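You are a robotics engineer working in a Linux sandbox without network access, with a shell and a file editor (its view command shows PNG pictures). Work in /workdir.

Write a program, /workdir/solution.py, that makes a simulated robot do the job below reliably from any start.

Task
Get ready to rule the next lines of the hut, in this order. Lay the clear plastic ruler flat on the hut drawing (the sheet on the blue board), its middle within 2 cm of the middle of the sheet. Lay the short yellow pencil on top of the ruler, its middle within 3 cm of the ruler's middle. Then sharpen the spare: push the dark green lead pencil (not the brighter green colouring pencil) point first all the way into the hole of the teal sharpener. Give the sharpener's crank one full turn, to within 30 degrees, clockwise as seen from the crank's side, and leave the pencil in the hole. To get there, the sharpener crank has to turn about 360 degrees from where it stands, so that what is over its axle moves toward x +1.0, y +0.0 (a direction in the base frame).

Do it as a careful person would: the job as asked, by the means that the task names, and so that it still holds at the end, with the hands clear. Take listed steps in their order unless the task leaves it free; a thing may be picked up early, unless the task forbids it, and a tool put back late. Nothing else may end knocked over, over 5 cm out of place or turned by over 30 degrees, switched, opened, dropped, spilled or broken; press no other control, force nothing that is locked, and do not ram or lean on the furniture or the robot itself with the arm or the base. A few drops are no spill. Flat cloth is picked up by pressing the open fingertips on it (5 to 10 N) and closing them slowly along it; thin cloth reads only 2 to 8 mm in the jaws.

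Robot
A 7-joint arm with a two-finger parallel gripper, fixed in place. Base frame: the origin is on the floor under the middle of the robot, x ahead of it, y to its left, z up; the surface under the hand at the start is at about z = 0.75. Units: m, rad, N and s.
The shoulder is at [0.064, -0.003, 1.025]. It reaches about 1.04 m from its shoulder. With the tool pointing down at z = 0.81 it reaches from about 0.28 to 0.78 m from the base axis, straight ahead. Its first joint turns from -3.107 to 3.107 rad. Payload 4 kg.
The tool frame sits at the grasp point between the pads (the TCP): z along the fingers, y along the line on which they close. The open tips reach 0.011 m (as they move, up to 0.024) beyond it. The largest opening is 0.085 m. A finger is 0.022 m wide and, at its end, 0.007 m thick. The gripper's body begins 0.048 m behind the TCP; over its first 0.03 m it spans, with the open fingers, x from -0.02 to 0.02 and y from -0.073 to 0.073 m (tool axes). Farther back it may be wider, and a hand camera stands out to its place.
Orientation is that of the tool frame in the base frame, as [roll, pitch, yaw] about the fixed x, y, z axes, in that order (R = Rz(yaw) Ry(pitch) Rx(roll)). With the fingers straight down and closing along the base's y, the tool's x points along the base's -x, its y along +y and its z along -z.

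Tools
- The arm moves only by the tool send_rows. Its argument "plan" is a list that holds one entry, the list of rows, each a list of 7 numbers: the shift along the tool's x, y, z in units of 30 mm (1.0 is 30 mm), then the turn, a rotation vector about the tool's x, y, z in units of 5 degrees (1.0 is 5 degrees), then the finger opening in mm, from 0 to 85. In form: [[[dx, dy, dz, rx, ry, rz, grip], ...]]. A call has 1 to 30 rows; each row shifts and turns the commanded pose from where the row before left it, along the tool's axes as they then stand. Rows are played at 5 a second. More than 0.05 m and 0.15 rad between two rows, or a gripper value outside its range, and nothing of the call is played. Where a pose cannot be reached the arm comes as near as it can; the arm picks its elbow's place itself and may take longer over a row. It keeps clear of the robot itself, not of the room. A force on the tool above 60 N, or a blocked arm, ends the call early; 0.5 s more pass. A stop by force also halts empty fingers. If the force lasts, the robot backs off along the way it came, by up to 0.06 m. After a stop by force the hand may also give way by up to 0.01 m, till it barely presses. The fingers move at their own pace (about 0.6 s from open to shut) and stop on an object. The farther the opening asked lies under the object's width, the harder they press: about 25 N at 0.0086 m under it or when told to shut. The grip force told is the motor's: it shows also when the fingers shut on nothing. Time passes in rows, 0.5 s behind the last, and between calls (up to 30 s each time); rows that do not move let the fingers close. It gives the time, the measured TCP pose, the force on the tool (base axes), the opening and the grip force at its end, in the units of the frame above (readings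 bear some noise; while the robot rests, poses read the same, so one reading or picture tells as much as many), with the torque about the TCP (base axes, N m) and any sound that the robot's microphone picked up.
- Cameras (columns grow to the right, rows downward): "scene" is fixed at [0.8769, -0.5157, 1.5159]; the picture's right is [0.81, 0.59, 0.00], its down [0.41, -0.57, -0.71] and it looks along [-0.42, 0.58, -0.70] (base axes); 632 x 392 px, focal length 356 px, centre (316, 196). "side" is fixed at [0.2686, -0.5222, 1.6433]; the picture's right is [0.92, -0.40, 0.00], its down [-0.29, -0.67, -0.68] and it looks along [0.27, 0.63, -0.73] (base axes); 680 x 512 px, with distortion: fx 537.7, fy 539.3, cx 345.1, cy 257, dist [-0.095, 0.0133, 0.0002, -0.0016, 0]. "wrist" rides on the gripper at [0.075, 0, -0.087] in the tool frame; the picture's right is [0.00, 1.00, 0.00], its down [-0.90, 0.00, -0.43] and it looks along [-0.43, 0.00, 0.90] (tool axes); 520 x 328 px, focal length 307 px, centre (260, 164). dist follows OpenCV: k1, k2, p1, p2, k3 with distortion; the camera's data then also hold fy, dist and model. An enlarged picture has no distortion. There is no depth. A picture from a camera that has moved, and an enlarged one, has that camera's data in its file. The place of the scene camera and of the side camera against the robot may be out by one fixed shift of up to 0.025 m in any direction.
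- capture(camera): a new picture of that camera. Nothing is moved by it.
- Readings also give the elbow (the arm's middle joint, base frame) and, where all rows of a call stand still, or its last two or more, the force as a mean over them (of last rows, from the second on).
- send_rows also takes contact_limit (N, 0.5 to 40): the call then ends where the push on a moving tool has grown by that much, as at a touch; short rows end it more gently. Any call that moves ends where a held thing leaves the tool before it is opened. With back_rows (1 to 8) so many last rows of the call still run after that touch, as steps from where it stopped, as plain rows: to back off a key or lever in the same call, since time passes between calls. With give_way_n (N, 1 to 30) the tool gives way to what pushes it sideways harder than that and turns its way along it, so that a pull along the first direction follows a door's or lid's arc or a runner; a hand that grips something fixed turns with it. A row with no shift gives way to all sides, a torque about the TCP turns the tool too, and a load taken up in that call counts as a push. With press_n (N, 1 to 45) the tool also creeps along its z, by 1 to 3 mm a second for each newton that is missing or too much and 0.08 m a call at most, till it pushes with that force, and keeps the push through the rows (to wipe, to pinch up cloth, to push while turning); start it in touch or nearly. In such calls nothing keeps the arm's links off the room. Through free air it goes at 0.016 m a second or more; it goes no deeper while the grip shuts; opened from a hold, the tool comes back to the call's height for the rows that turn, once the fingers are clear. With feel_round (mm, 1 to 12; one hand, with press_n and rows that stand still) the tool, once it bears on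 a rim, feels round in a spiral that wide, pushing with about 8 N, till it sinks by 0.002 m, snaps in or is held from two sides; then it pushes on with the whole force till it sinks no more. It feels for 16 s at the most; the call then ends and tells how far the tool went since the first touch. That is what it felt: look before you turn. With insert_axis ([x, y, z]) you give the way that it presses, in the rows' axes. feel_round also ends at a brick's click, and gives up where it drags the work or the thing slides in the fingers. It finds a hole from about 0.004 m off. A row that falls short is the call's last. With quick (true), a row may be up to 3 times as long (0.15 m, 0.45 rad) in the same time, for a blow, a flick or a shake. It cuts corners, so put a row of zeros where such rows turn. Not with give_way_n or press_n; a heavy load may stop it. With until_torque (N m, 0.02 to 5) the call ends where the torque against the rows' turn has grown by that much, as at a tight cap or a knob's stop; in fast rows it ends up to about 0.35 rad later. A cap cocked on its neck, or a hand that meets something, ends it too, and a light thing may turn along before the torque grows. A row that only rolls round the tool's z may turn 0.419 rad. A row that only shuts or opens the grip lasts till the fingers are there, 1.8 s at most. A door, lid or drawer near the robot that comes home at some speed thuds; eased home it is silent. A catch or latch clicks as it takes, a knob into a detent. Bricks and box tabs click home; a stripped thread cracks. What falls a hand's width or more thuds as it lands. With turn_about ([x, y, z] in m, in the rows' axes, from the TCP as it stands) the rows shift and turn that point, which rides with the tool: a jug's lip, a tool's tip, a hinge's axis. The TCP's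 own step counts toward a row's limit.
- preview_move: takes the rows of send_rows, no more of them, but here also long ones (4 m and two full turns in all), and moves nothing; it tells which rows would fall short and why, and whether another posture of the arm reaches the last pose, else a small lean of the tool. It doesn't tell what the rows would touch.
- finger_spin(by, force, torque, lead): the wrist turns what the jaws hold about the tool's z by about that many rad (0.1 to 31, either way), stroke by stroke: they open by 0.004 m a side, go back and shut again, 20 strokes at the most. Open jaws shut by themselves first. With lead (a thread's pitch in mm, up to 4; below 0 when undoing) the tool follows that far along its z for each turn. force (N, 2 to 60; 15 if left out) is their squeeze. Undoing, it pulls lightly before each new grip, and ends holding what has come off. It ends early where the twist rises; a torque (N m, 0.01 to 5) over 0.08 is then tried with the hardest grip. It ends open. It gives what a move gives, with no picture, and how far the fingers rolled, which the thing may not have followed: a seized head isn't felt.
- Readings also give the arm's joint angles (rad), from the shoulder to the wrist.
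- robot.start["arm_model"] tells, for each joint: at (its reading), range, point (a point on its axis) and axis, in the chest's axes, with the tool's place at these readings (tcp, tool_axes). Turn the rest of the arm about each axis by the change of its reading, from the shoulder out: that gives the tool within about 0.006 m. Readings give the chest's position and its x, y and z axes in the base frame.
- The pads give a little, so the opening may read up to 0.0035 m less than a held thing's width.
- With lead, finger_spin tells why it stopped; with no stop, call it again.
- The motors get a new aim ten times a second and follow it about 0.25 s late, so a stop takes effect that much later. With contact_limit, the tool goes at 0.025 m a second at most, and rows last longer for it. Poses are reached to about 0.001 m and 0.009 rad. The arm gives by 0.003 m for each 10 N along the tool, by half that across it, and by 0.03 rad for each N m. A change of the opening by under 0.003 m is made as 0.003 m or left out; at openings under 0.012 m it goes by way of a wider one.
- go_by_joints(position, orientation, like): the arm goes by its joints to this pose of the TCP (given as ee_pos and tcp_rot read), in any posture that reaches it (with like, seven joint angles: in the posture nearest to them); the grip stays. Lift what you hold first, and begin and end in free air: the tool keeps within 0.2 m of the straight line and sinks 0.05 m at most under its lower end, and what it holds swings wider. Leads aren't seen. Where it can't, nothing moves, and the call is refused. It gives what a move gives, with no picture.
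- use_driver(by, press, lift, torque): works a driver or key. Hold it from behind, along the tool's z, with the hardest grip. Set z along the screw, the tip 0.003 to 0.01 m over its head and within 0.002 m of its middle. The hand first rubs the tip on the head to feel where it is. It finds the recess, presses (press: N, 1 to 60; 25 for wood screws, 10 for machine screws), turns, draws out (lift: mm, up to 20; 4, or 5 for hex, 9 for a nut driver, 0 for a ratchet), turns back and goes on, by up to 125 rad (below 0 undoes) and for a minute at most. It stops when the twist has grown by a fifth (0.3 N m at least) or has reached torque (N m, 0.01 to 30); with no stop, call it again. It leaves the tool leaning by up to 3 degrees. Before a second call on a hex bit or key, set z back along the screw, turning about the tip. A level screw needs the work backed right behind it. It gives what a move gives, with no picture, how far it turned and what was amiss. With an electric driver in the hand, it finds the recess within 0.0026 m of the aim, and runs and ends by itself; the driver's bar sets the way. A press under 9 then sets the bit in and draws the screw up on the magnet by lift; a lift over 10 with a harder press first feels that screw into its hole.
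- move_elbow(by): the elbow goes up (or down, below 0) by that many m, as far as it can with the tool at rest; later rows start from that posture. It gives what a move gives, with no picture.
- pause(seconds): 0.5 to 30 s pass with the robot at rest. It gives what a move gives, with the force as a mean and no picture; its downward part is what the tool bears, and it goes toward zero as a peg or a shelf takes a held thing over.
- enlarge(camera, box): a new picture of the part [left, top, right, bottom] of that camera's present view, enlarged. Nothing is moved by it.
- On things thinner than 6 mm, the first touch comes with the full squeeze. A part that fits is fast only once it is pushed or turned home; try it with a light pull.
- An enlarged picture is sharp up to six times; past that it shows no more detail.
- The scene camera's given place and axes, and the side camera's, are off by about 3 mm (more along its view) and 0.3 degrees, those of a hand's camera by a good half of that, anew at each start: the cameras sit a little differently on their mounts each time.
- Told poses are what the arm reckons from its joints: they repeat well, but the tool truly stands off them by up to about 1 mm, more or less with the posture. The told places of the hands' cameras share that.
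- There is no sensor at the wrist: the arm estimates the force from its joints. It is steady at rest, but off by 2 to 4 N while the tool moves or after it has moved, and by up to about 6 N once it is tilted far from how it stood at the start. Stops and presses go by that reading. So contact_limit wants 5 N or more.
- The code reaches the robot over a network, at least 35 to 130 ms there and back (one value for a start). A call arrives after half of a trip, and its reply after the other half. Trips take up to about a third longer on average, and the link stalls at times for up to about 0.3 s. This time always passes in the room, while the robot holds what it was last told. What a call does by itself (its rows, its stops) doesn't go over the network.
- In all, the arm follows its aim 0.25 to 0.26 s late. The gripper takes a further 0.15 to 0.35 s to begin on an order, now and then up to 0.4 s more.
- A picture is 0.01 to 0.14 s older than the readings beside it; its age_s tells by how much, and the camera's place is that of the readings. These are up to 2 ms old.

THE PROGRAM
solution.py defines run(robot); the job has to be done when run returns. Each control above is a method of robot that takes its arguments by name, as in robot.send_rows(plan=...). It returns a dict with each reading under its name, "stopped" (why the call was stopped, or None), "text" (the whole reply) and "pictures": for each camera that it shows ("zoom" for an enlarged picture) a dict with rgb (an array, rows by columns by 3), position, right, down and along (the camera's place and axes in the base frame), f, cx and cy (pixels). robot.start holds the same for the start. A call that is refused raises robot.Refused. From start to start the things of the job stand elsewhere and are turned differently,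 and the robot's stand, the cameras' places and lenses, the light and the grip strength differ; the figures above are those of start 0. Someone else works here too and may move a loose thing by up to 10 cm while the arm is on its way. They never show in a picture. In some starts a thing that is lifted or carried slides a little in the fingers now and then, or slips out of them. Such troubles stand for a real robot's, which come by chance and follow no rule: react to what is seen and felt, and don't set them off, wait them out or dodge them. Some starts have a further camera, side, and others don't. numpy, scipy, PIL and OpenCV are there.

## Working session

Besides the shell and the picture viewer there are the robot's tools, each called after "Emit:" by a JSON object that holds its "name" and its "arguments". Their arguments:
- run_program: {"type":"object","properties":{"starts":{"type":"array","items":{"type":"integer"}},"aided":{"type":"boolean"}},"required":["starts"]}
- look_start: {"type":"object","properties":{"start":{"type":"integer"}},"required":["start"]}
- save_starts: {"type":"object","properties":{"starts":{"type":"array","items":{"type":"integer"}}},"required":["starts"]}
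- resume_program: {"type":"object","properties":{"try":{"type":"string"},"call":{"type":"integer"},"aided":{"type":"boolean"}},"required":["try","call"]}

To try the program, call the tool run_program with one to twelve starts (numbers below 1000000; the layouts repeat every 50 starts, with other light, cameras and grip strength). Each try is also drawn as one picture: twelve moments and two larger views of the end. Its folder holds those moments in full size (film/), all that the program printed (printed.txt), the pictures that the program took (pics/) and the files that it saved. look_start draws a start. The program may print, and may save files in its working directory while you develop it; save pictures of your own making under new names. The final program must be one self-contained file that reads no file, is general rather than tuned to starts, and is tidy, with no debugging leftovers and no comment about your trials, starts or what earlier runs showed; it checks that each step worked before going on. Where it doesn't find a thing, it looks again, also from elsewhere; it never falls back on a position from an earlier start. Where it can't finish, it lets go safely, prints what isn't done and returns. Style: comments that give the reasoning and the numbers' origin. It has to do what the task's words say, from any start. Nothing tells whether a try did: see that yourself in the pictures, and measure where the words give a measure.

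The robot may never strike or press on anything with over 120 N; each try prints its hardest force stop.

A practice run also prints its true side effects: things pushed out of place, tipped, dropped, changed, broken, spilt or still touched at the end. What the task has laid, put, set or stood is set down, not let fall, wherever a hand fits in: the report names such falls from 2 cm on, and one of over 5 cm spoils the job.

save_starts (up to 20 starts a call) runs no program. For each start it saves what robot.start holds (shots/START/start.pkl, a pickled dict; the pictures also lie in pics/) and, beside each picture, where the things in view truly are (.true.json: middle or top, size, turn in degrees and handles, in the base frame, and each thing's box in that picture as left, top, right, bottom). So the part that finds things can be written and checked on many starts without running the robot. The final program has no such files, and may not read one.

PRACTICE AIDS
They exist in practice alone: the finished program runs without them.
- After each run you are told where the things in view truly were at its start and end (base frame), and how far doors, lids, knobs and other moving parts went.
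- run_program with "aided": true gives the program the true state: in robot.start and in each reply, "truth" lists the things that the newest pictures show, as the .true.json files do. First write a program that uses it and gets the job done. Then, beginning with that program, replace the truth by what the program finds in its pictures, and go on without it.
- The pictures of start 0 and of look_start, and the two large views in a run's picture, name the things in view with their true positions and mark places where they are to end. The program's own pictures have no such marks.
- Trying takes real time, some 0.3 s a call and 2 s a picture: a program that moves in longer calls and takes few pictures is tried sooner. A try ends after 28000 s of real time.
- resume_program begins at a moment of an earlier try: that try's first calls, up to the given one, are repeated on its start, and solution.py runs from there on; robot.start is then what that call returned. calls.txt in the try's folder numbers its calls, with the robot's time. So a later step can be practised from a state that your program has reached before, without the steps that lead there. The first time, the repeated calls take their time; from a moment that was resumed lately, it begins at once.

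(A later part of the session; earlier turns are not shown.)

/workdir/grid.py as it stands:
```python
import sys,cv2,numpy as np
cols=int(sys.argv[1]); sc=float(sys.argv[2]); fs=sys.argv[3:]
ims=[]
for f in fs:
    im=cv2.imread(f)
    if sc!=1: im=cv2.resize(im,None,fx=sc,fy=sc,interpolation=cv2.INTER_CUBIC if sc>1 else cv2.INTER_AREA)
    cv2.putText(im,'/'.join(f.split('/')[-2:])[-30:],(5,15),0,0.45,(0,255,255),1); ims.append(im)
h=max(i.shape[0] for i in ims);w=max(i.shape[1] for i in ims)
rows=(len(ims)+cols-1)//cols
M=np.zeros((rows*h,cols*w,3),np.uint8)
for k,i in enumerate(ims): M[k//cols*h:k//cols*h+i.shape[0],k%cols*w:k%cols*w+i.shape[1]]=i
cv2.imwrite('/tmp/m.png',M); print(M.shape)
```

Emit:
{"name": "run_program", "arguments": {"starts": [100,101,104,109,113,124,126,132,137,138,145,146], "aided": true}}

```text
start 100: the program ran to its end; ended at 49 s after 37 calls; force stops 0; side effects: none; picture: runs/017_start100/film.png
truly, at the start (base frame, m): clear ruler middle [0.433, 0.156, 0.751], turned 0.0 degrees; green writing pad top [0.66, 0.498, 0.763], turned -90.0 degrees; short yellow pencil middle [0.376, 0.661, 0.754], turned -90.0 degrees; green soft lead pencil middle [0.342, -0.043, 0.754], turned -87.0 degrees; hole of the pencil sharpener top [0.65, -0.196, 0.824], turned -90.0 degrees; sharpener crank middle [0.65, -0.247, 0.8], turned to 0.0 degrees (shut 0.0, open 360.0); white eraser middle [0.58, 0.245, 0.756], turned -65.0 degrees; protractor middle [0.686, 0.197, 0.751], turned -98.0 degrees; even-sided set square middle [0.683, 0.064, 0.751], turned -86.0 degrees; drawing of the hut middle [0.655, 0.5, 0.763], its own corners [[0.76, 0.351, 0.763], [0.76, 0.648, 0.763], [0.55, 0.648, 0.763], [0.55, 0.351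, 0.763]], 100% lying open; green writing pad middle [0.66, 0.498, 0.761], turned 93.0 degrees; blue lap board middle [0.668, 0.499, 0.755], turned 91.0 degrees
truly, at the end (base frame, m): clear ruler middle [0.433, 0.156, 0.751], turned 0.0 degrees; green writing pad top [0.66, 0.498, 0.763], turned -90.0 degrees; short yellow pencil middle [0.376, 0.661, 0.754], turned -90.0 degrees; green soft lead pencil middle [0.342, -0.043, 0.754], turned -87.0 degrees; hole of the pencil sharpener top [0.65, -0.196, 0.824], turned -90.0 degrees; sharpener crank middle [0.65, -0.247, 0.8], turned to 0.0 degrees (shut 0.0, open 360.0); white eraser middle [0.58, 0.245, 0.756], turned -65.0 degrees; drawing of the hut middle [0.655, 0.5, 0.763], its own corners [[0.76, 0.351, 0.763], [0.76, 0.648, 0.763], [0.55, 0.648, 0.763], [0.55, 0.351, 0.763]], 100% lying open; green writing pad middle [0.66, 0.498, 0.761], turned 93.0 degrees; protractor middle [0.686, 0.197, 0.751], turned -98.0 degrees; blue lap board middle [0.668, 0.499, 0.755], turned 91.0 degrees; even-sided set square middle [0.683, 0.064, 0.751], turned -86.0 degrees
truly, parts that move: sharpener crank turns from 0 (shut) to 360 (open) degrees: 0 at the start, 0 to 0 on the way, 0 at the end; shavings drawer slides from 0 (shut) to 50 (open) mm: 0 at the start, 0 to 0 on the way, 0 at the end

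start 101: the program ran to its end; ended at 48 s after 37 calls; force stops 0; side effects: none; picture: runs/017_start101/film.png
truly, at the start (base frame, m): clear ruler middle [0.265, 0.161, 0.751], turned 0.0 degrees; green writing pad top [0.61, 0.548, 0.763], turned -90.0 degrees; short yellow pencil middle [0.481, 0.532, 0.754], turned -90.0 degrees; green soft lead pencil middle [0.421, -0.016, 0.754], turned 83.0 degrees; hole of the pencil sharpener top [0.6, -0.146, 0.824], turned -90.0 degrees; sharpener crank middle [0.6, -0.197, 0.8], turned to 0.0 degrees (shut 0.0, open 360.0); ink pad middle [0.634, -0.51, 0.855], turned -90.0 degrees
truly, at the end (base frame, m): clear ruler middle [0.265, 0.161, 0.751], turned 0.0 degrees; green writing pad top [0.61, 0.548, 0.763], turned -90.0 degrees; short yellow pencil middle [0.481, 0.532, 0.754], turned -90.0 degrees; green soft lead pencil middle [0.421, -0.016, 0.754], turned 83.0 degrees; hole of the pencil sharpener top [0.6, -0.146, 0.824], turned -90.0 degrees; sharpener crank middle [0.6, -0.197, 0.8], turned to 0.0 degrees (shut 0.0, open 360.0); white eraser middle [0.53, 0.295, 0.756], turned -65.0 degrees; lamp shade middle [0.634, 0.592, 1.272], turned to -0.0 degrees (shut -50.0, open 50.0); protractor middle [0.636, 0.247, 0.751], turned -98.0 degrees; drawing of the hut middle [0.605, 0.55, 0.763], its own corners [[0.71, 0.402, 0.763], [0.71, 0.699, 0.763], [0.5, 0.698, 0.763], [0.5, 0.401, 0.763]], 100% lying open; green writing pad middle [0.61, 0.548, 0.761], turned 93.0 degrees; blue lap board middle [0.618, 0.549, 0.755], turned 91.0 degrees; even-sided set square middle [0.633, 0.115, 0.751], turned -86.0 degrees
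truly, parts that move: sharpener crank turns from 0 (shut) to 360 (open) degrees: 0 at the start, 0 to 0 on the way, 0 at the end; shavings drawer slides from 0 (shut) to 50 (open) mm: 0 at the start, 0 to 0 on the way, 0 at the end; ink pad lid turns from 0 (shut) to 170 (open) degrees: 170 at the start, 170 to 170 on the way, 170 at the end; lamp shade turns from -50 (shut) to 50 (open) degrees: -0 at the start, -0 to -0 on the way, -0 at the end

start 104: the program ran to its end; ended at 50 s after 36 calls; force stops 0; side effects: none; picture: runs/017_start104/film.png
truly, at the start (base frame, m): clear ruler middle [0.455, 0.423, 0.751], turned 0.0 degrees; green writing pad top [0.66, 0.548, 0.763], turned -90.0 degrees; short yellow pencil middle [0.256, 0.421, 0.754], turned -90.0 degrees; green soft lead pencil middle [0.307, 0.106, 0.754], turned 2.0 degrees; hole of the pencil sharpener top [0.65, -0.146, 0.824], turned -90.0 degrees; sharpener crank middle [0.65, -0.197, 0.8], turned to 0.0 degrees (shut 0.0, open 360.0); long set square middle [0.599, -0.016, 0.751], turned -86.0 degrees; even-sided set square middle [0.683, 0.114, 0.751], turned -86.0 degrees; shavings drawer middle [0.65, -0.136, 0.768], slid to 0.0 (shut 0.0, open 0.05); white eraser middle [0.58, 0.295, 0.756], turned -65.0 degrees
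truly, at the end (base frame, m): clear ruler middle [0.455, 0.423, 0.751], turned 0.0 degrees; green writing pad top [0.66, 0.548, 0.763], turned -90.0 degrees; short yellow pencil middle [0.256, 0.421, 0.754], turned -90.0 degrees; green soft lead pencil middle [0.307, 0.106, 0.754], turned 2.0 degrees; hole of the pencil sharpener top [0.65, -0.146, 0.824], turned -90.0 degrees; sharpener crank middle [0.65, -0.197, 0.8], turned to 0.0 degrees (shut 0.0, open 360.0); white eraser middle [0.58, 0.295, 0.756], turned -65.0 degrees; lamp shade middle [0.684, 0.592, 1.272], turned to -0.0 degrees (shut -50.0, open 50.0); protractor middle [0.686, 0.247, 0.751], turned -98.0 degrees; drawing of the hut middle [0.655, 0.55, 0.763], its own corners [[0.76, 0.401, 0.763], [0.76, 0.698, 0.763], [0.55, 0.698, 0.763], [0.55, 0.401, 0.763]], 100% lying open; green writing pad middle [0.66, 0.548, 0.761], turned 93.0 degrees; blue lap board middle [0.668, 0.549, 0.755], turned 91.0 degrees; even-sided set square middle [0.683, 0.114, 0.751], turned -86.0 degrees
truly, parts that move: sharpener crank turns from 0 (shut) to 360 (open) degrees: 0 at the start, 0 to 0 on the way, 0 at the end; shavings drawer slides from 0 (shut) to 50 (open) mm: 0 at the start, 0 to 0 on the way, 0 at the end; ink pad lid turns from 0 (shut) to 170 (open) degrees: 170 at the start, 170 to 170 on the way, 170 at the end; lamp shade turns from -50 (shut) to 50 (open) degrees: -0 at the start, -0 to -0 on the way, -0 at the end

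start 109: the program ran to its end; ended at 48 s after 37 calls; force stops 0; side effects: none; picture: runs/017_start109/film.png
truly, at the start (base frame, m): clear ruler middle [0.52, 0.061, 0.751], turned -45.0 degrees; green writing pad top [0.924, -0.008, 0.763], turned -135.0 degrees; short yellow pencil middle [0.718, 0.214, 0.754], turned -135.0 degrees; green soft lead pencil middle [0.442, -0.209, 0.754], turned -126.0 degrees; hole of the pencil sharpener top [0.427, -0.492, 0.824], turned -135.0 degrees; sharpener crank middle [0.391, -0.528, 0.8], turned to 0.0 degrees (shut 0.0, open 360.0); long set square middle [0.483, -0.364, 0.751], turned -131.0 degrees; even-sided set square middle [0.635, -0.331, 0.751], turned -131.0 degrees; shavings drawer middle [0.434, -0.485, 0.768], slid to 0.0 (shut 0.0, open 0.05); white eraser middle [0.689, -0.131, 0.756], turned -110.0 degrees; protractor middle [0.731, -0.24, 0.751], turned -143.0 degrees; red coloured pencil middle [0.745, -0.365, 0.758], turned 44.0 degrees; right table drawer middle [0.485, -0.173, 0.647], slid to 0.0 (shut 0.0, open 0.32); red wax crayon middle [0.667, -0.511, 0.759], turned -47.0 degrees; orange coloured pencil middle [0.754, -0.383, 0.758], turned 45.0 degrees; yellow wax crayon middle [0.653, -0.53, 0.759], turned -43.0 degrees
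truly, at the end (base frame, m): clear ruler middle [0.52, 0.061, 0.751], turned -45.0 degrees; green writing pad top [0.924, -0.008, 0.763], turned -135.0 degrees; short yellow pencil middle [0.718, 0.214, 0.754], turned -135.0 degrees; green soft lead pencil middle [0.442, -0.209, 0.754], turned -126.0 degrees; hole of the pencil sharpener top [0.427, -0.492, 0.824], turned -135.0 degrees; sharpener crank middle [0.391, -0.528, 0.8], turned to 0.0 degrees (shut 0.0, open 360.0); white eraser middle [0.689, -0.131, 0.756], turned -110.0 degrees; lamp shade middle [0.973, 0.006, 1.272], turned to -0.0 degrees (shut -50.0, open 50.0); protractor middle [0.731, -0.24, 0.751], turned -143.0 degrees; drawing of the hut middle [0.923, -0.003, 0.763], its own corners [[0.892, -0.183, 0.763], [1.102, 0.027, 0.763], [0.953, 0.176, 0.763], [0.744, -0.034, 0.763]], 100% lying open; green writing pad middle [0.924, -0.008, 0.761], turned 48.0 degrees; blue lap board middle [0.931, -0.013, 0.755], turned 46.0 degrees; even-sided set square middle [0.635, -0.331, 0.751], turned -131.0 degrees
truly, parts that move: sharpener crank turns from 0 (shut) to 360 (open) degrees: 0 at the start, 0 to 0 on the way, 0 at the end; shavings drawer slides from 0 (shut) to 50 (open) mm: 0 at the start, 0 to 0 on the way, 0 at the end; right table drawer slides from 0 (shut) to 320 (open) mm: 0 at the start, 0 to 0 on the way, 0 at the end; lamp shade turns from -50 (shut) to 50 (open) degrees: -0 at the start, -0 to -0 on the way, -0 at the end

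start 113: the program ran to its end; ended at 47 s after 37 calls; force stops 0; side effects: none; picture: runs/017_start113/film.png
truly, at the start (base frame, m): clear ruler middle [0.311, 0.396, 0.751], turned 0.0 degrees; green writing pad top [0.66, 0.548, 0.763], turned -90.0 degrees; short yellow pencil middle [0.284, 0.5, 0.754], turned -90.0 degrees; green soft lead pencil middle [0.466, 0.32, 0.754], turned 68.0 degrees; hole of the pencil sharpener top [0.65, -0.146, 0.824], turned -90.0 degrees; sharpener crank middle [0.65, -0.197, 0.8], turned to 0.0 degrees (shut 0.0, open 360.0)
truly, at the end (base frame, m): clear ruler middle [0.311, 0.396, 0.751], turned 0.0 degrees; green writing pad top [0.66, 0.548, 0.763], turned -90.0 degrees; short yellow pencil middle [0.284, 0.5, 0.754], turned -90.0 degrees; green soft lead pencil middle [0.466, 0.32, 0.754], turned 68.0 degrees; hole of the pencil sharpener top [0.65, -0.146, 0.824], turned -90.0 degrees; sharpener crank middle [0.65, -0.197, 0.8], turned to 0.0 degrees (shut 0.0, open 360.0); white eraser middle [0.58, 0.295, 0.756], turned -65.0 degrees; lamp shade middle [0.684, 0.592, 1.272], turned to -0.0 degrees (shut -50.0, open 50.0); protractor middle [0.686, 0.247, 0.751], turned -98.0 degrees; drawing of the hut middle [0.655, 0.55, 0.763], its own corners [[0.76, 0.401, 0.763], [0.76, 0.698, 0.763], [0.55, 0.698, 0.763], [0.55, 0.401, 0.763]], 100% lying open; green writing pad middle [0.66, 0.548, 0.761], turned 93.0 degrees; blue lap board middle [0.668, 0.549, 0.755], turned 91.0 degrees; even-sided set square middle [0.683, 0.114, 0.751], turned -86.0 degrees
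truly, parts that move: sharpener crank turns from 0 (shut) to 360 (open) degrees: 0 at the start, 0 to 0 on the way, 0 at the end; shavings drawer slides from 0 (shut) to 50 (open) mm: 0 at the start, 0 to 0 on the way, 0 at the end; ink pad lid turns from 0 (shut) to 170 (open) degrees: 170 at the start, 170 to 170 on the way, 170 at the end; right table drawer slides from 0 (shut) to 320 (open) mm: 0 at the start, 0 to 0 on the way, 0 at the end; lamp shade turns from -50 (shut) to 50 (open) degrees: -0 at the start, -0 to -0 on the way, -0 at the end

start 124: the program ran to its end; ended at 53 s after 37 calls; force stops 0; side effects: none; picture: runs/017_start124/film.png
truly, at the start (base frame, m): clear ruler middle [0.445, 0.334, 0.751], turned 0.0 degrees; green writing pad top [0.66, 0.648, 0.763], turned -90.0 degrees; short yellow pencil middle [0.354, 0.644, 0.754], turned -90.0 degrees; green soft lead pencil middle [0.283, 0.321, 0.754], turned 121.0 degrees; hole of the pencil sharpener top [0.65, -0.046, 0.824], turned -90.0 degrees; sharpener crank middle [0.65, -0.097, 0.8], turned to 0.0 degrees (shut 0.0, open 360.0); long set square middle [0.599, 0.084, 0.751], turned -86.0 degrees; shavings drawer middle [0.65, -0.036, 0.768], slid to 0.0 (shut 0.0, open 0.05)
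truly, at the end (base frame, m): clear ruler middle [0.445, 0.334, 0.751], turned 0.0 degrees; green writing pad top [0.66, 0.648, 0.763], turned -90.0 degrees; short yellow pencil middle [0.354, 0.644, 0.754], turned -90.0 degrees; green soft lead pencil middle [0.283, 0.321, 0.754], turned 121.0 degrees; hole of the pencil sharpener top [0.65, -0.046, 0.824], turned -90.0 degrees; sharpener crank middle [0.65, -0.097, 0.8], turned to 0.0 degrees (shut 0.0, open 360.0); white eraser middle [0.58, 0.395, 0.756], turned -65.0 degrees; lamp shade middle [0.684, 0.692, 1.272], turned to -0.0 degrees (shut -50.0, open 50.0); protractor middle [0.686, 0.347, 0.751], turned -98.0 degrees; drawing of the hut middle [0.655, 0.65, 0.763], its own corners [[0.76, 0.501, 0.763], [0.76, 0.798, 0.763], [0.55, 0.798, 0.763], [0.55, 0.501, 0.763]], 100% lying open; green writing pad middle [0.66, 0.648, 0.761], turned 93.0 degrees; blue lap board middle [0.668, 0.649, 0.755], turned 91.0 degrees; even-sided set square middle [0.683, 0.214, 0.751], turned -86.0 degrees
truly, parts that move: sharpener crank turns from 0 (shut) to 360 (open) degrees: 0 at the start, 0 to 0 on the way, 0 at the end; shavings drawer slides from 0 (shut) to 50 (open) mm: 0 at the start, 0 to 0 on the way, 0 at the end; lamp shade turns from -50 (shut) to 50 (open) degrees: -0 at the start, -0 to -0 on the way, -0 at the end

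start 126: the program ran to its end; ended at 47 s after 45 calls; force stops 0; side effects: none; picture: runs/017_start126/film.png
truly, at the start (base frame, m): clear ruler middle [0.403, 0.584, 0.751], turned 0.0 degrees; green writing pad top [0.66, 0.548, 0.763], turned -90.0 degrees; short yellow pencil middle [0.407, 0.329, 0.754], turned -90.0 degrees; green soft lead pencil middle [0.483, 0.345, 0.754], turned -111.0 degrees; hole of the pencil sharpener top [0.65, -0.146, 0.824], turned -90.0 degrees; sharpener crank middle [0.65, -0.197, 0.8], turned to 0.0 degrees (shut 0.0, open 360.0); long set square middle [0.599, -0.016, 0.751], turned -86.0 degrees; even-sided set square middle [0.683, 0.114, 0.751], turned -86.0 degrees; shavings drawer middle [0.65, -0.136, 0.768], slid to 0.0 (shut 0.0, open 0.05); white eraser middle [0.58, 0.295, 0.756], turned -65.0 degrees; protractor middle [0.686, 0.247, 0.751], turned -98.0 degrees
truly, at the end (base frame, m): clear ruler middle [0.403, 0.584, 0.751], turned 0.0 degrees; green writing pad top [0.66, 0.548, 0.763], turned -90.0 degrees; short yellow pencil middle [0.407, 0.329, 0.754], turned -90.0 degrees; green soft lead pencil middle [0.483, 0.345, 0.754], turned -111.0 degrees; hole of the pencil sharpener top [0.65, -0.146, 0.824], turned -90.0 degrees; sharpener crank middle [0.65, -0.197, 0.8], turned to 0.0 degrees (shut 0.0, open 360.0); white eraser middle [0.58, 0.295, 0.756], turned -65.0 degrees; lamp shade middle [0.684, 0.592, 1.272], turned to -0.0 degrees (shut -50.0, open 50.0); protractor middle [0.686, 0.247, 0.751], turned -98.0 degrees; drawing of the hut middle [0.655, 0.55, 0.763], its own corners [[0.76, 0.401, 0.763], [0.76, 0.698, 0.763], [0.55, 0.698, 0.763], [0.55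, 0.401, 0.763]], 100% lying open; green writing pad middle [0.66, 0.548, 0.761], turned 93.0 degrees; blue lap board middle [0.668, 0.549, 0.755], turned 91.0 degrees; even-sided set square middle [0.683, 0.114, 0.751], turned -86.0 degrees
truly, parts that move: sharpener crank turns from 0 (shut) to 360 (open) degrees: 0 at the start, 0 to 0 on the way, 0 at the end; shavings drawer slides from 0 (shut) to 50 (open) mm: 0 at the start, 0 to 0 on the way, 0 at the end; lamp shade turns from -50 (shut) to 50 (open) degrees: -0 at the start, -0 to -0 on the way, -0 at the end

start 132: the program ran to its end; ended at 52 s after 36 calls; force stops 0; side effects: none; picture: runs/017_start132/film.png
truly, at the start (base frame, m): clear ruler middle [0.477, 0.299, 0.751], turned 0.0 degrees; green writing pad top [0.61, 0.498, 0.763], turned -90.0 degrees; short yellow pencil middle [0.385, 0.748, 0.754], turned -90.0 degrees; green soft lead pencil middle [0.403, 0.213, 0.754], turned 40.0 degrees; hole of the pencil sharpener top [0.6, -0.196, 0.824], turned -90.0 degrees; sharpener crank middle [0.6, -0.247, 0.8], turned to 0.0 degrees (shut 0.0, open 360.0); white eraser middle [0.53, 0.245, 0.756], turned -65.0 degrees; protractor middle [0.636, 0.197, 0.751], turned -98.0 degrees; even-sided set square middle [0.633, 0.064, 0.751], turned -86.0 degrees; red coloured pencil middle [0.735, 0.119, 0.758], turned 89.0 degrees; long set square middle [0.549, -0.066, 0.751], turned -86.0 degrees; orange coloured pencil middle [0.754, 0.112, 0.758], turned 90.0 degrees; lamp shade middle [0.634, 0.542, 1.272], turned to -0.0 degrees (shut -50.0, open 50.0); green coloured pencil middle [0.773, 0.116, 0.758], turned 91.0 degrees; wooden pencil tray middle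 [0.785, 0.115, 0.756], turned -90.0 degrees; blue coloured pencil middle [0.792, 0.119, 0.758], turned 89.0 degrees
truly, at the end (base frame, m): clear ruler middle [0.477, 0.299, 0.751], turned 0.0 degrees; green writing pad top [0.61, 0.498, 0.763], turned -90.0 degrees; short yellow pencil middle [0.385, 0.748, 0.754], turned -90.0 degrees; green soft lead pencil middle [0.403, 0.213, 0.754], turned 40.0 degrees; hole of the pencil sharpener top [0.6, -0.196, 0.824], turned -90.0 degrees; sharpener crank middle [0.6, -0.247, 0.8], turned to 0.0 degrees (shut 0.0, open 360.0); white eraser middle [0.53, 0.245, 0.756], turned -65.0 degrees; lamp shade middle [0.634, 0.542, 1.272], turned to -0.0 degrees (shut -50.0, open 50.0); drawing of the hut middle [0.605, 0.5, 0.763], its own corners [[0.71, 0.351, 0.763], [0.71, 0.648, 0.763], [0.5, 0.648, 0.763], [0.5, 0.351, 0.763]], 100% lying open; protractor middle [0.636, 0.197, 0.751], turned -98.0 degrees; green writing pad middle [0.61, 0.498, 0.761], turned 93.0 degrees; blue lap board middle [0.618, 0.499, 0.755], turned 91.0 degrees; even-sided set square middle [0.633, 0.064, 0.751], turned -86.0 degrees
truly, parts that move: sharpener crank turns from 0 (shut) to 360 (open) degrees: 0 at the start, 0 to 0 on the way, 0 at the end; lamp shade turns from -50 (shut) to 50 (open) degrees: -0 at the start, -0 to -0 on the way, -0 at the end; shavings drawer slides from 0 (shut) to 50 (open) mm: 0 at the start, 0 to 0 on the way, 0 at the end; watercolour box lid turns from 0 (shut) to 115 (open) degrees: 115 at the start, 115 to 115 on the way, 115 at the end

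start 137: the program ran to its end; ended at 45 s after 36 calls; force stops 0; side effects: none; picture: runs/017_start137/film.png
truly, at the start (base frame, m): clear ruler middle [0.275, 0.27, 0.751], turned 0.0 degrees; green writing pad top [0.61, 0.498, 0.763], turned -90.0 degrees; short yellow pencil middle [0.206, 0.505, 0.754], turned -90.0 degrees; green soft lead pencil middle [0.351, -0.136, 0.754], turned -25.0 degrees; hole of the pencil sharpener top [0.6, -0.196, 0.824], turned -90.0 degrees; sharpener crank middle [0.6, -0.247, 0.8], turned to 0.0 degrees (shut 0.0, open 360.0); shavings drawer middle [0.6, -0.186, 0.768], slid to 0.0 (shut 0.0, open 0.05); long set square middle [0.549, -0.066, 0.751], turned -86.0 degrees; ink pad middle [0.634, -0.56, 0.855], turned -90.0 degrees
truly, at the end (base frame, m): clear ruler middle [0.275, 0.27, 0.751], turned 0.0 degrees; green writing pad top [0.61, 0.498, 0.763], turned -90.0 degrees; short yellow pencil middle [0.206, 0.505, 0.754], turned -90.0 degrees; green soft lead pencil middle [0.351, -0.136, 0.754], turned -25.0 degrees; hole of the pencil sharpener top [0.6, -0.196, 0.824], turned -90.0 degrees; sharpener crank middle [0.6, -0.247, 0.8], turned to 0.0 degrees (shut 0.0, open 360.0); white eraser middle [0.53, 0.245, 0.756], turned -65.0 degrees; lamp shade middle [0.634, 0.542, 1.272], turned to -0.0 degrees (shut -50.0, open 50.0); drawing of the hut middle [0.605, 0.5, 0.763], its own corners [[0.71, 0.351, 0.763], [0.71, 0.648, 0.763], [0.5, 0.648, 0.763], [0.5, 0.351, 0.763]], 100% lying open; protractor middle [0.636, 0.197, 0.751], turned -98.0 degrees; green writing pad middle [0.61, 0.498, 0.761], turned 93.0 degrees; blue lap board middle [0.618, 0.499, 0.755], turned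 91.0 degrees; even-sided set square middle [0.633, 0.064, 0.751], turned -86.0 degrees
truly, parts that move: sharpener crank turns from 0 (shut) to 360 (open) degrees: 0 at the start, 0 to 0 on the way, 0 at the end; shavings drawer slides from 0 (shut) to 50 (open) mm: 0 at the start, 0 to 0 on the way, 0 at the end; ink pad lid turns from 0 (shut) to 170 (open) degrees: 170 at the start, 170 to 170 on the way, 170 at the end; lamp shade turns from -50 (shut) to 50 (open) degrees: -0 at the start, -0 to -0 on the way, -0 at the end

start 138: the program ran to its end; ended at 43 s after 36 calls; force stops 0; side effects: none; picture: runs/017_start138/film.png
truly, at the start (base frame, m): clear ruler middle [0.503, 0.034, 0.751], turned -45.0 degrees; green writing pad top [0.924, -0.008, 0.763], turned -135.0 degrees; short yellow pencil middle [0.687, -0.001, 0.754], turned -135.0 degrees; green soft lead pencil middle [0.323, -0.139, 0.754], turned -53.0 degrees; hole of the pencil sharpener top [0.427, -0.492, 0.824], turned -135.0 degrees; sharpener crank middle [0.391, -0.528, 0.8], turned to 0.0 degrees (shut 0.0, open 360.0); long set square middle [0.483, -0.364, 0.751], turned -131.0 degrees; even-sided set square middle [0.635, -0.331, 0.751], turned -131.0 degrees; shavings drawer middle [0.434, -0.485, 0.768], slid to 0.0 (shut 0.0, open 0.05); white eraser middle [0.689, -0.131, 0.756], turned -110.0 degrees; right table drawer middle [0.485, -0.173, 0.647], slid to 0.0 (shut 0.0, open 0.32); protractor middle [0.731, -0.24, 0.751], turned -143.0 degrees
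truly, at the end (base frame, m): clear ruler middle [0.503, 0.034, 0.751], turned -45.0 degrees; green writing pad top [0.924, -0.008, 0.763], turned -135.0 degrees; short yellow pencil middle [0.687, -0.001, 0.754], turned -135.0 degrees; green soft lead pencil middle [0.323, -0.139, 0.754], turned -53.0 degrees; hole of the pencil sharpener top [0.427, -0.492, 0.824], turned -135.0 degrees; sharpener crank middle [0.391, -0.528, 0.8], turned to 0.0 degrees (shut 0.0, open 360.0); white eraser middle [0.689, -0.131, 0.756], turned -110.0 degrees; lamp shade middle [0.973, 0.006, 1.272], turned to -0.0 degrees (shut -50.0, open 50.0); protractor middle [0.731, -0.24, 0.751], turned -143.0 degrees; drawing of the hut middle [0.923, -0.003, 0.763], its own corners [[0.892, -0.183, 0.763], [1.102, 0.027, 0.763], [0.953, 0.176, 0.763], [0.744, -0.034, 0.763]], 100% lying open; green writing pad middle [0.924, -0.008, 0.761], turned 48.0 degrees; blue lap board middle [0.931, -0.013, 0.755], turned 46.0 degrees; even-sided set square middle [0.635, -0.331, 0.751], turned -131.0 degrees
truly, parts that move: sharpener crank turns from 0 (shut) to 360 (open) degrees: 0 at the start, 0 to 0 on the way, 0 at the end; shavings drawer slides from 0 (shut) to 50 (open) mm: 0 at the start, 0 to 0 on the way, 0 at the end; right table drawer slides from 0 (shut) to 320 (open) mm: 0 at the start, 0 to 0 on the way, 0 at the end; ink pad lid turns from 0 (shut) to 170 (open) degrees: 170 at the start, 170 to 170 on the way, 170 at the end; lamp shade turns from -50 (shut) to 50 (open) degrees: -0 at the start, -0 to -0 on the way, -0 at the end

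start 145: the program ran to its end; ended at 52 s after 36 calls; force stops 0; side effects: none; picture: runs/017_start145/film.png
truly, at the start (base frame, m): clear ruler middle [0.337, 0.278, 0.751], turned 0.0 degrees; green writing pad top [0.66, 0.548, 0.763], turned -90.0 degrees; short yellow pencil middle [0.527, 0.525, 0.754], turned -90.0 degrees; green soft lead pencil middle [0.466, 0.394, 0.754], turned -98.0 degrees; hole of the pencil sharpener top [0.65, -0.146, 0.824], turned -90.0 degrees; sharpener crank middle [0.65, -0.197, 0.8], turned to 0.0 degrees (shut 0.0, open 360.0); white eraser middle [0.58, 0.295, 0.756], turned -65.0 degrees; even-sided set square middle [0.683, 0.114, 0.751], turned -86.0 degrees; long set square middle [0.599, -0.016, 0.751], turned -86.0 degrees; protractor middle [0.686, 0.247, 0.751], turned -98.0 degrees; red coloured pencil middle [0.785, 0.169, 0.758], turned 89.0 degrees; orange coloured pencil middle [0.804, 0.162, 0.758], turned 90.0 degrees
truly, at the end (base frame, m): clear ruler middle [0.337, 0.278, 0.751], turned 0.0 degrees; green writing pad top [0.66, 0.548, 0.763], turned -90.0 degrees; short yellow pencil middle [0.527, 0.525, 0.754], turned -90.0 degrees; green soft lead pencil middle [0.466, 0.394, 0.754], turned -98.0 degrees; hole of the pencil sharpener top [0.65, -0.146, 0.824], turned -90.0 degrees; sharpener crank middle [0.65, -0.197, 0.8], turned to 0.0 degrees (shut 0.0, open 360.0); white eraser middle [0.58, 0.295, 0.756], turned -65.0 degrees; protractor middle [0.686, 0.247, 0.751], turned -98.0 degrees; drawing of the hut middle [0.655, 0.55, 0.763], its own corners [[0.76, 0.401, 0.763], [0.76, 0.698, 0.763], [0.55, 0.698, 0.763], [0.55, 0.401, 0.763]], 100% lying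 open; green writing pad middle [0.66, 0.548, 0.761], turned 93.0 degrees; blue lap board middle [0.668, 0.549, 0.755], turned 91.0 degrees; even-sided set square middle [0.683, 0.114, 0.751], turned -86.0 degrees
truly, parts that move: sharpener crank turns from 0 (shut) to 360 (open) degrees: 0 at the start, 0 to 0 on the way, 0 at the end; shavings drawer slides from 0 (shut) to 50 (open) mm: 0 at the start, 0 to 0 on the way, 0 at the end

start 146: the program ran to its end; ended at 49 s after 37 calls; force stops 0; side effects: none; picture: runs/017_start146/film.png
truly, at the start (base frame, m): clear ruler middle [0.51, 0.312, 0.751], turned 0.0 degrees; green writing pad top [0.61, 0.498, 0.763], turned -90.0 degrees; short yellow pencil middle [0.413, 0.453, 0.754], turned -90.0 degrees; green soft lead pencil middle [0.236, 0.135, 0.754], turned -78.0 degrees; hole of the pencil sharpener top [0.6, -0.196, 0.824], turned -90.0 degrees; sharpener crank middle [0.6, -0.247, 0.8], turned to 0.0 degrees (shut 0.0, open 360.0); long set square middle [0.549, -0.066, 0.751], turned -86.0 degrees; shavings drawer middle [0.6, -0.186, 0.768], slid to 0.0 (shut 0.0, open 0.05); even-sided set square middle [0.633, 0.064, 0.751], turned -86.0 degrees; green wax crayon middle [0.783, -0.086, 0.759], turned 0.0 degrees; brown wax crayon middle [0.783, -0.132, 0.759], turned 2.0 degrees; red wax crayon middle [0.783, -0.04, 0.759], turned -2.0 degrees; blue wax crayon middle [0.787, -0.109, 0.759], turned -2.0 degrees; yellow wax crayon middle [0.787, -0.063, 0.759], turned 2.0 degrees; pink wax crayon middle [0.787, -0.155, 0.759], turned 0.0 degrees; orange crayon tray middle [0.785, -0.1, 0.757], turned -90.0 degrees
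truly, at the end (base frame, m): clear ruler middle [0.51, 0.312, 0.751], turned 0.0 degrees; green writing pad top [0.61, 0.498, 0.763], turned -90.0 degrees; short yellow pencil middle [0.413, 0.453, 0.754], turned -90.0 degrees; green soft lead pencil middle [0.236, 0.135, 0.754], turned -78.0 degrees; hole of the pencil sharpener top [0.6, -0.196, 0.824], turned -90.0 degrees; sharpener crank middle [0.6, -0.247, 0.8], turned to 0.0 degrees (shut 0.0, open 360.0); white eraser middle [0.53, 0.245, 0.756], turned -65.0 degrees; lamp shade middle [0.634, 0.542, 1.272], turned to -0.0 degrees (shut -50.0, open 50.0); protractor middle [0.636, 0.197, 0.751], turned -98.0 degrees; drawing of the hut middle [0.605, 0.5, 0.763], its own corners [[0.71, 0.351, 0.763], [0.71, 0.648, 0.763], [0.5, 0.648, 0.763], [0.5, 0.351, 0.763]], 100% lying open; green writing pad middle [0.61, 0.498, 0.761], turned 93.0 degrees; blue lap board middle [0.618, 0.499, 0.755], turned 91.0 degrees; even-sided set square middle [0.633, 0.064, 0.751], turned -86.0 degrees
truly, parts that move: sharpener crank turns from 0 (shut) to 360 (open) degrees: 0 at the start, 0 to 0 on the way, 0 at the end; shavings drawer slides from 0 (shut) to 50 (open) mm: 0 at the start, 0 to 0 on the way, 0 at the end; lamp shade turns from -50 (shut) to 50 (open) degrees: -0 at the start, -0 to -0 on the way, -0 at the end
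```

```bash
cd /workdir && python3 grid.py 4 0.85 runs/017_start137/{A0,A1,A2,A3,A4,B0,B1,B2,B3,B4,B5,sh0,sh1,sh2,gr,ru,ye,sheet}.png; grep -h -E "again|reach" runs/017*/log.txt | cut -c1-150 | head
```

```text
(1395, 1768, 3)
look!again t 46.9 p [0.3605 0.611  0.9493] err [ 0.1  0.2 -0.3] rot [-0.1  0.3  0. ] F [ 0.  -1.5  0.3] w 0.0851 0.0 q [ 0.95  0.8  -0.37  1.05  0.31 
look!again t 45.8 p [0.4487 0.4855 0.9494] err [-0.3 -1.1 -0.2] rot [ 0.3 -0.   0.3] F [1.1 0.1 0. ] w 0.0853 0.1 q [ 0.96  0.62  0.12  1.35 -0.11  0.
sheet!again t 48.2 p [ 0.6522 -0.0003  1.0572] err [ 0.3  1.8 -0.9] rot [-0.1 -0.  -0.2] F [ 0.4 -2.1  4.1] w 0.0852 0.1 q [ 0.03  0.23  0.04  1.94 -0
look!again t 45.1 p [0.2661 0.4483 0.9495] err [ 0.1 -0.2 -0.1] rot [ 0.  -0.2 -0.1] F [1.3 1.5 0.5] w 0.0853 0.1 q [ 1.07  0.36 -0.09  1.8   0.05  0.
look!again t 49.8 p [0.338  0.5997 0.9494] err [-0.1  0.  -0.2] rot [ 0.  -0.  -0.2] F [0.9 0.8 2.6] w 0.0851 0.2 q [ 1.    0.74 -0.27  1.16  0.23  1.
survey t 9.9 p [ 0.3856 -0.0375  1.1167] err [  17.1 -149.8   -0.7] rot [  0.   -0.1 -26.3] F [ 1.2 -0.8  0.3] w 0.0853 0.1 q [-0.9  -0.17 -0.62  1.78
survey!again t 10.7 p [ 0.385  -0.0314  1.1165] err [  16.5 -143.7   -0.9] rot [ -0.   -0.1 -25.3] F [ 1.6 -2.   0.4] w 0.0853 0.2 q [-0.89 -0.18 -0.6
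survey t 11.6 p [ 0.3851 -0.0315  1.1166] err [ 114.1 -283.    -0.8] rot [  0.   -0.1 -55.4] F [ 1.5 -1.9  0.3] w 0.0853 0.1 q [-0.89 -0.18 -0.62  1.7
survey!again t 12.3 p [ 0.3851 -0.0315  1.1166] err [ 114.1 -283.    -0.8] rot [  0.   -0.1 -55.4] F [ 1.3 -1.9  0.2] w 0.0853 0.0 q [-0.89 -0.18 -0.6
survey t 13.2 p [ 0.3851 -0.0315  1.1166] err [ 268.1 -354.8   -0.8] rot [  0.   -0.1 -85.4] F [ 1.6 -2.   0.4] w 0.0853 0.1 q [-0.89 -0.18 -0.62  1.7
```

View /tmp/m.png

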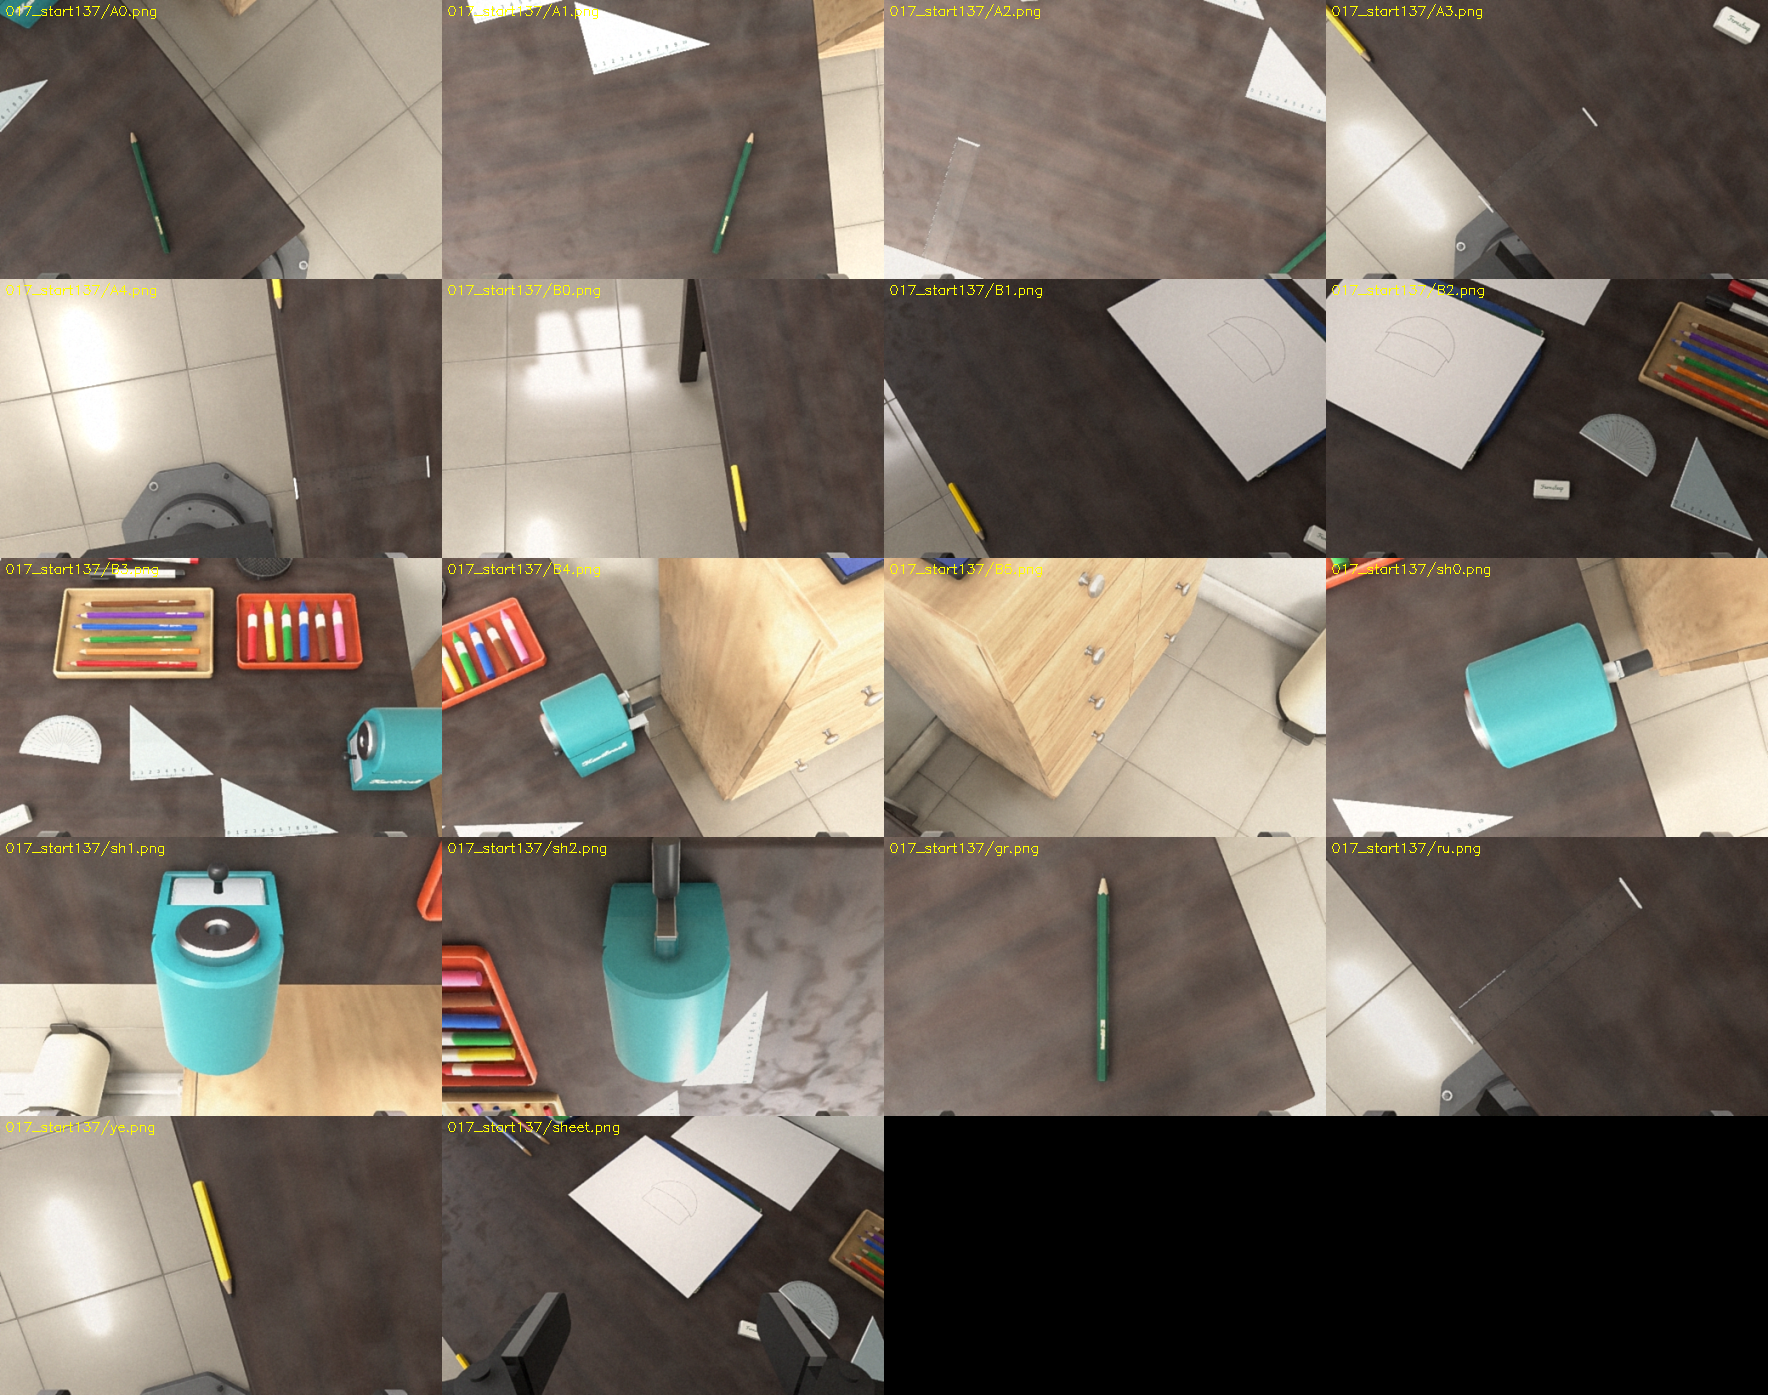

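```bash
cd /workdir && grep -l reach runs/017*/log.txt; cut -c1-420 runs/017_start126/log.txt | head -16; python3 -c "
import pickle
d=pickle.load(open('shots/26/start.pkl','rb')); print(d['ee_pos'],d['tcp_rot'],d['joint angles']); print(d['arm_model'])"
```

```text
runs/017_start126/log.txt
survey t 7.3 p [ 0.3111 -0.2117  1.1171] err [-0.4 -0.7 -0.3] rot [-0.1 -0.1  0.1] F [1.2 1.1 0. ] w 0.0853 0.0 q [-1.02 -0.14 -0.26  1.78 -0.05  1.25  0.08] stop  []
survey t 9.0 p [ 0.3833 -0.0569  1.1166] err [ 0.   0.1 -0.8] rot [-0.2 -0.1 -0.2] F [ 1.2 -1.9  1.5] w 0.0853 0.0 q [-0.88 -0.16 -0.57  1.78 -0.12  1.26  0.15] stop  []
survey t 9.9 p [ 0.3856 -0.0375  1.1167] err [  17.1 -149.8   -0.7] rot [  0.   -0.1 -26.3] F [ 1.2 -0.8  0.3] w 0.0853 0.1 q [-0.9  -0.17 -0.62  1.78 -0.14  1.26  0.19] stop  [('out of reach, approached as far as the arm can', "row 1 (row 1: the arm would meet the robot's body; short by 0.014 m and 0.035 rad)")]
survey!again t 10.7 p [ 0.385  -0.0314  1.1165] err [  16.5 -143.7   -0.9] rot [ -0.   -0.1 -25.3] F [ 1.6 -2.   0.4] w 0.0853 0.2 q [-0.89 -0.18 -0.62  1.78 -0.15  1.26  0.2 ] stop  [('out of reach, approached as far as the arm can', "row 1 (row 1: the arm would meet the robot's body; short by 0.032 m and 0.105 rad)")]
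survey t 11.6 p [ 0.3851 -0.0315  1.1166] err [ 114.1 -283.    -0.8] rot [  0.   -0.1 -55.4] F [ 1.5 -1.9  0.3] w 0.0853 0.1 q [-0.89 -0.18 -0.62  1.78 -0.15  1.26  0.2 ] stop  [('out of reach, approached as far as the arm can', "row 1 (row 1: the arm would meet the robot's body; short by 0.04 m and 0.122 rad)")]
survey!again t 12.3 p [ 0.3851 -0.0315  1.1166] err [ 114.1 -283.    -0.8] rot [  0.   -0.1 -55.4] F [ 1.3 -1.9  0.2] w 0.0853 0.0 q [-0.89 -0.18 -0.62  1.78 -0.15  1.26  0.2 ] stop  [('out of reach, approached as far as the arm can', "row 1 (row 1: the arm would meet the robot's body; short by 0.038 m and 0.122 rad)")]
survey t 13.2 p [ 0.3851 -0.0315  1.1166] err [ 268.1 -354.8   -0.8] rot [  0.   -0.1 -85.4] F [ 1.6 -2.   0.4] w 0.0853 0.1 q [-0.89 -0.18 -0.62  1.78 -0.15  1.26  0.2 ] stop  [('out of reach, approached as far as the arm can', "row 1 (row 1: the arm would meet the robot's body; short by 0.037 m and 0.122 rad)")]
survey!again t 14.0 p [ 0.3851 -0.0315  1.1166] err [ 268.1 -354.8   -0.8] rot [  0.   -0.1 -85.4] F [ 1.7 -2.1  0.2] w 0.0853 0.1 q [-0.89 -0.18 -0.62  1.78 -0.15  1.26  0.2 ] stop  [('out of reach, approached as far as the arm can', "row 1 (row 1: the arm would meet the robot's body; short by 0.037 m and 0.122 rad)")]
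survey t 14.9 p [ 0.3851 -0.0315  1.1166] err [ 284.9 -413.9   11.4] rot [-20.3  24.7 -87.3] F [ 1.5 -2.1  0.4] w 0.0853 0.1 q [-0.89 -0.18 -0.62  1.78 -0.15  1.26  0.2 ] stop  [('out of reach, approached as far as the arm can', "row 1 (row 1: the arm would meet the robot's body; short by 0.032 m and 0.105 rad)")]
survey!again t 15.7 p [ 0.3851 -0.0315  1.1166] err [ 284.9 -413.9   11.4] rot [-20.3  24.7 -87.3] F [ 1.6 -2.1  0.1] w 0.0853 0.1 q [-0.89 -0.18 -0.62  1.78 -0.15  1.26  0.2 ] stop  [('out of reach, approached as far as the arm can', "row 1 (row 1: the arm would meet the robot's body; short by 0.039 m and 0.122 rad)")]
survey t 16.6 p [ 0.3851 -0.0315  1.1166] err [ 110.1 -350.3   11.4] rot [-13.   27.4 -60. ] F [ 1.6 -2.   0.2] w 0.0853 0.2 q [-0.89 -0.18 -0.62  1.78 -0.15  1.26  0.2 ] stop  [('out of reach, approached as far as the arm can', "row 1 (row 1: the arm would meet the robot's body; short by 0.033 m and 0.105 rad)")]
survey!again t 17.4 p [ 0.3851 -0.0315  1.1166] err [ 110.1 -350.3   11.4] rot [-13.   27.4 -60. ] F [ 1.6 -2.1  0.1] w 0.0853 0.1 q [-0.89 -0.18 -0.62  1.78 -0.15  1.26  0.2 ] stop  [('out of reach, approached as far as the arm can', "row 1 (row 1: the arm would meet the robot's body; short by 0.037 m and 0.122 rad)")]
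survey t 18.4 p [ 0.3851 -0.0315  1.1166] err [ -14.4 -212.    11.4] rot [ -5.8  28.7 -32.7] F [ 1.6 -2.3  0.4] w 0.0853 0.1 q [-0.89 -0.18 -0.62  1.78 -0.15  1.26  0.2 ] stop  [('out of reach, approached as far as the arm can', "row 1 (row 1: the arm would meet the robot's body; short by 0.035 m and 0.122 rad)")]
survey!again t 19.1 p [ 0.3851 -0.0315  1.1166] err [ -14.4 -212.    11.4] rot [ -5.8  28.7 -32.7] F [ 1.5 -2.   0.4] w 0.0853 0.0 q [-0.89 -0.18 -0.62  1.78 -0.15  1.26  0.2 ] stop  [('out of reach, approached as far as the arm can', "row 1 (row 1: the arm would meet the robot's body; short by 0.035 m and 0.122 rad)")]
survey t 20.2 p [ 0.3851 -0.0315  1.1166] err [-59.4 -31.5  11.4] rot [ 1.3 28.9 -5.3] F [ 1.7 -2.   0.3] w 0.0853 0.0 q [-0.89 -0.18 -0.62  1.78 -0.15  1.26  0.2 ] stop  [('out of reach, approached as far as the arm can', "row 1 (row 1: the arm would meet the robot's body; short by 0.02 m and 0.122 rad)")]
survey!again t 21.0 p [ 0.3851 -0.0315  1.1166] err [-59.4 -31.5  11.4] rot [ 1.3 28.9 -5.3] F [ 1.6 -2.   0.2] w 0.0853 0.0 q [-0.89 -0.18 -0.62  1.78 -0.15  1.26  0.2 ] stop  [('out of reach, approached as far as the arm can', "row 1 (row 1: the arm would meet the robot's body; short by 0.017 m and 0.122 rad)")]
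[0.3889, 0.2844, 1.041] [3.142, 0.0, 3.141] [0.565, 0.323, -0.201, 1.492, 0.065, 1.332, 2.37]
{'at': [0.56601, 0.32254, -0.20106, 1.49278, 0.06475, 1.33238, 2.36946], 'range': [[-3.05433, 3.05433], [-2.19911, 2.19911], [-3.05433, 3.05433], [0.03491, 2.53073], [-3.05433, 3.05433], [-2.04204, 2.04204], [-3.05433, 3.05433]], 'point': [[0.06, 0.0, -0.1284], [0.0629, -0.0045, 0.0], [0.1226, 0.0258, 0.1995], [0.1745, 0.0662, 0.3995], [0.3152, 0.2122, 0.3508], [0.3888, 0.2842, 0.3258], [0.3887, 0.2844, 0.1584]], 'axis': [[0.0, 0.0, 1.0], [-0.5363, 0.8441, 0.0], [-0.2675, -0.17, -0.9484], [-0.6854, 0.7254, 0.0633], [-0.6961, -0.6782, 0.2356], [-0.6978, 0.7163, 0.0004], [-0.0002, -0.0007, 1.0]], 'slides': [False, False, False, False, False, False, False], 'tcp': [0.3888, 0.2845, 0.0163], 'tool_axes': [[-1.0, -0.0001, -0.0002], [-0.0001, 1.0, 0.0007], [0.0002, 0.0007, -1.0]]}
```

```bash
cd /workdir && cat > dev/pt.py <<'E'
import pickle,glob,numpy as np,cv2,sys
np.set_printoptions(precision=4,suppress=True,linewidth=170)
def L(f): return pickle.load(open(f,'rb'))
def tru(p,n):
    for x in p['truth'] or []:
        if n in x['name']: return x
def dirn(a): return np.array([np.cos(a),np.sin(a),0.])
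def rect(pic,c,a,l,w,res):
    u,v=dirn(a),dirn(a-np.pi/2); o=np.array(c)-u*l/2-v*w/2-pic['position']
    K=np.array([[pic['f'],0,pic['cx']-.5],[0,pic['f'],pic['cy']-.5],[0,0,1]])@np.array([pic['right'],pic['down'],pic['along']])
    H=K@np.stack([u*res,v*res,o],1)
    return cv2.warpPerspective(pic['rgb'],H,(int(l/res)+1,int(w/res)+1),flags=cv2.INTER_LINEAR|cv2.WARP_INVERSE_MAP)
def sheet(ims,cols,f='/tmp/m.png'):
    h=max(i.shape[0] for i in ims)+2;w=max(i.shape[1] for i in ims)+2; M=np.zeros(((len(ims)+cols-1)//cols*h,cols*w,3),np.uint8)
    for k,i in enumerate(ims):
        if i.ndim==2: i=np.dstack([i]*3)
        M[k//cols*h:k//cols*h+i.shape[0],k%cols*w:k%cols*w+i.shape[1]]=i
    cv2.imwrite(f,M[:,:,::-1]); print(M.shape)
E
cat > /tmp/a.py <<'E'
import sys; sys.path.insert(0,'dev')
from pt import *
ims=[]
for d in sorted(glob.glob('runs/017*')):
    t=tru(L(d+'/ru.pkl'),'ruler'); c=t['centre']; a=np.radians(t['yaw'])
    r=[rect(L(f),c,a,0.2,0.06,0.0005) for f in glob.glob(d+'/[AB]?.pkl')]
    r.sort(key=lambda i:-(i.max(2)>0).mean())
    ims+=[rect(L(d+'/ru.pkl'),c,a,0.2,0.06,0.0005)]+r[:3]
sheet(ims,4)
E
python3 /tmp/a.py
```

```text
(1476, 1612, 3)
```

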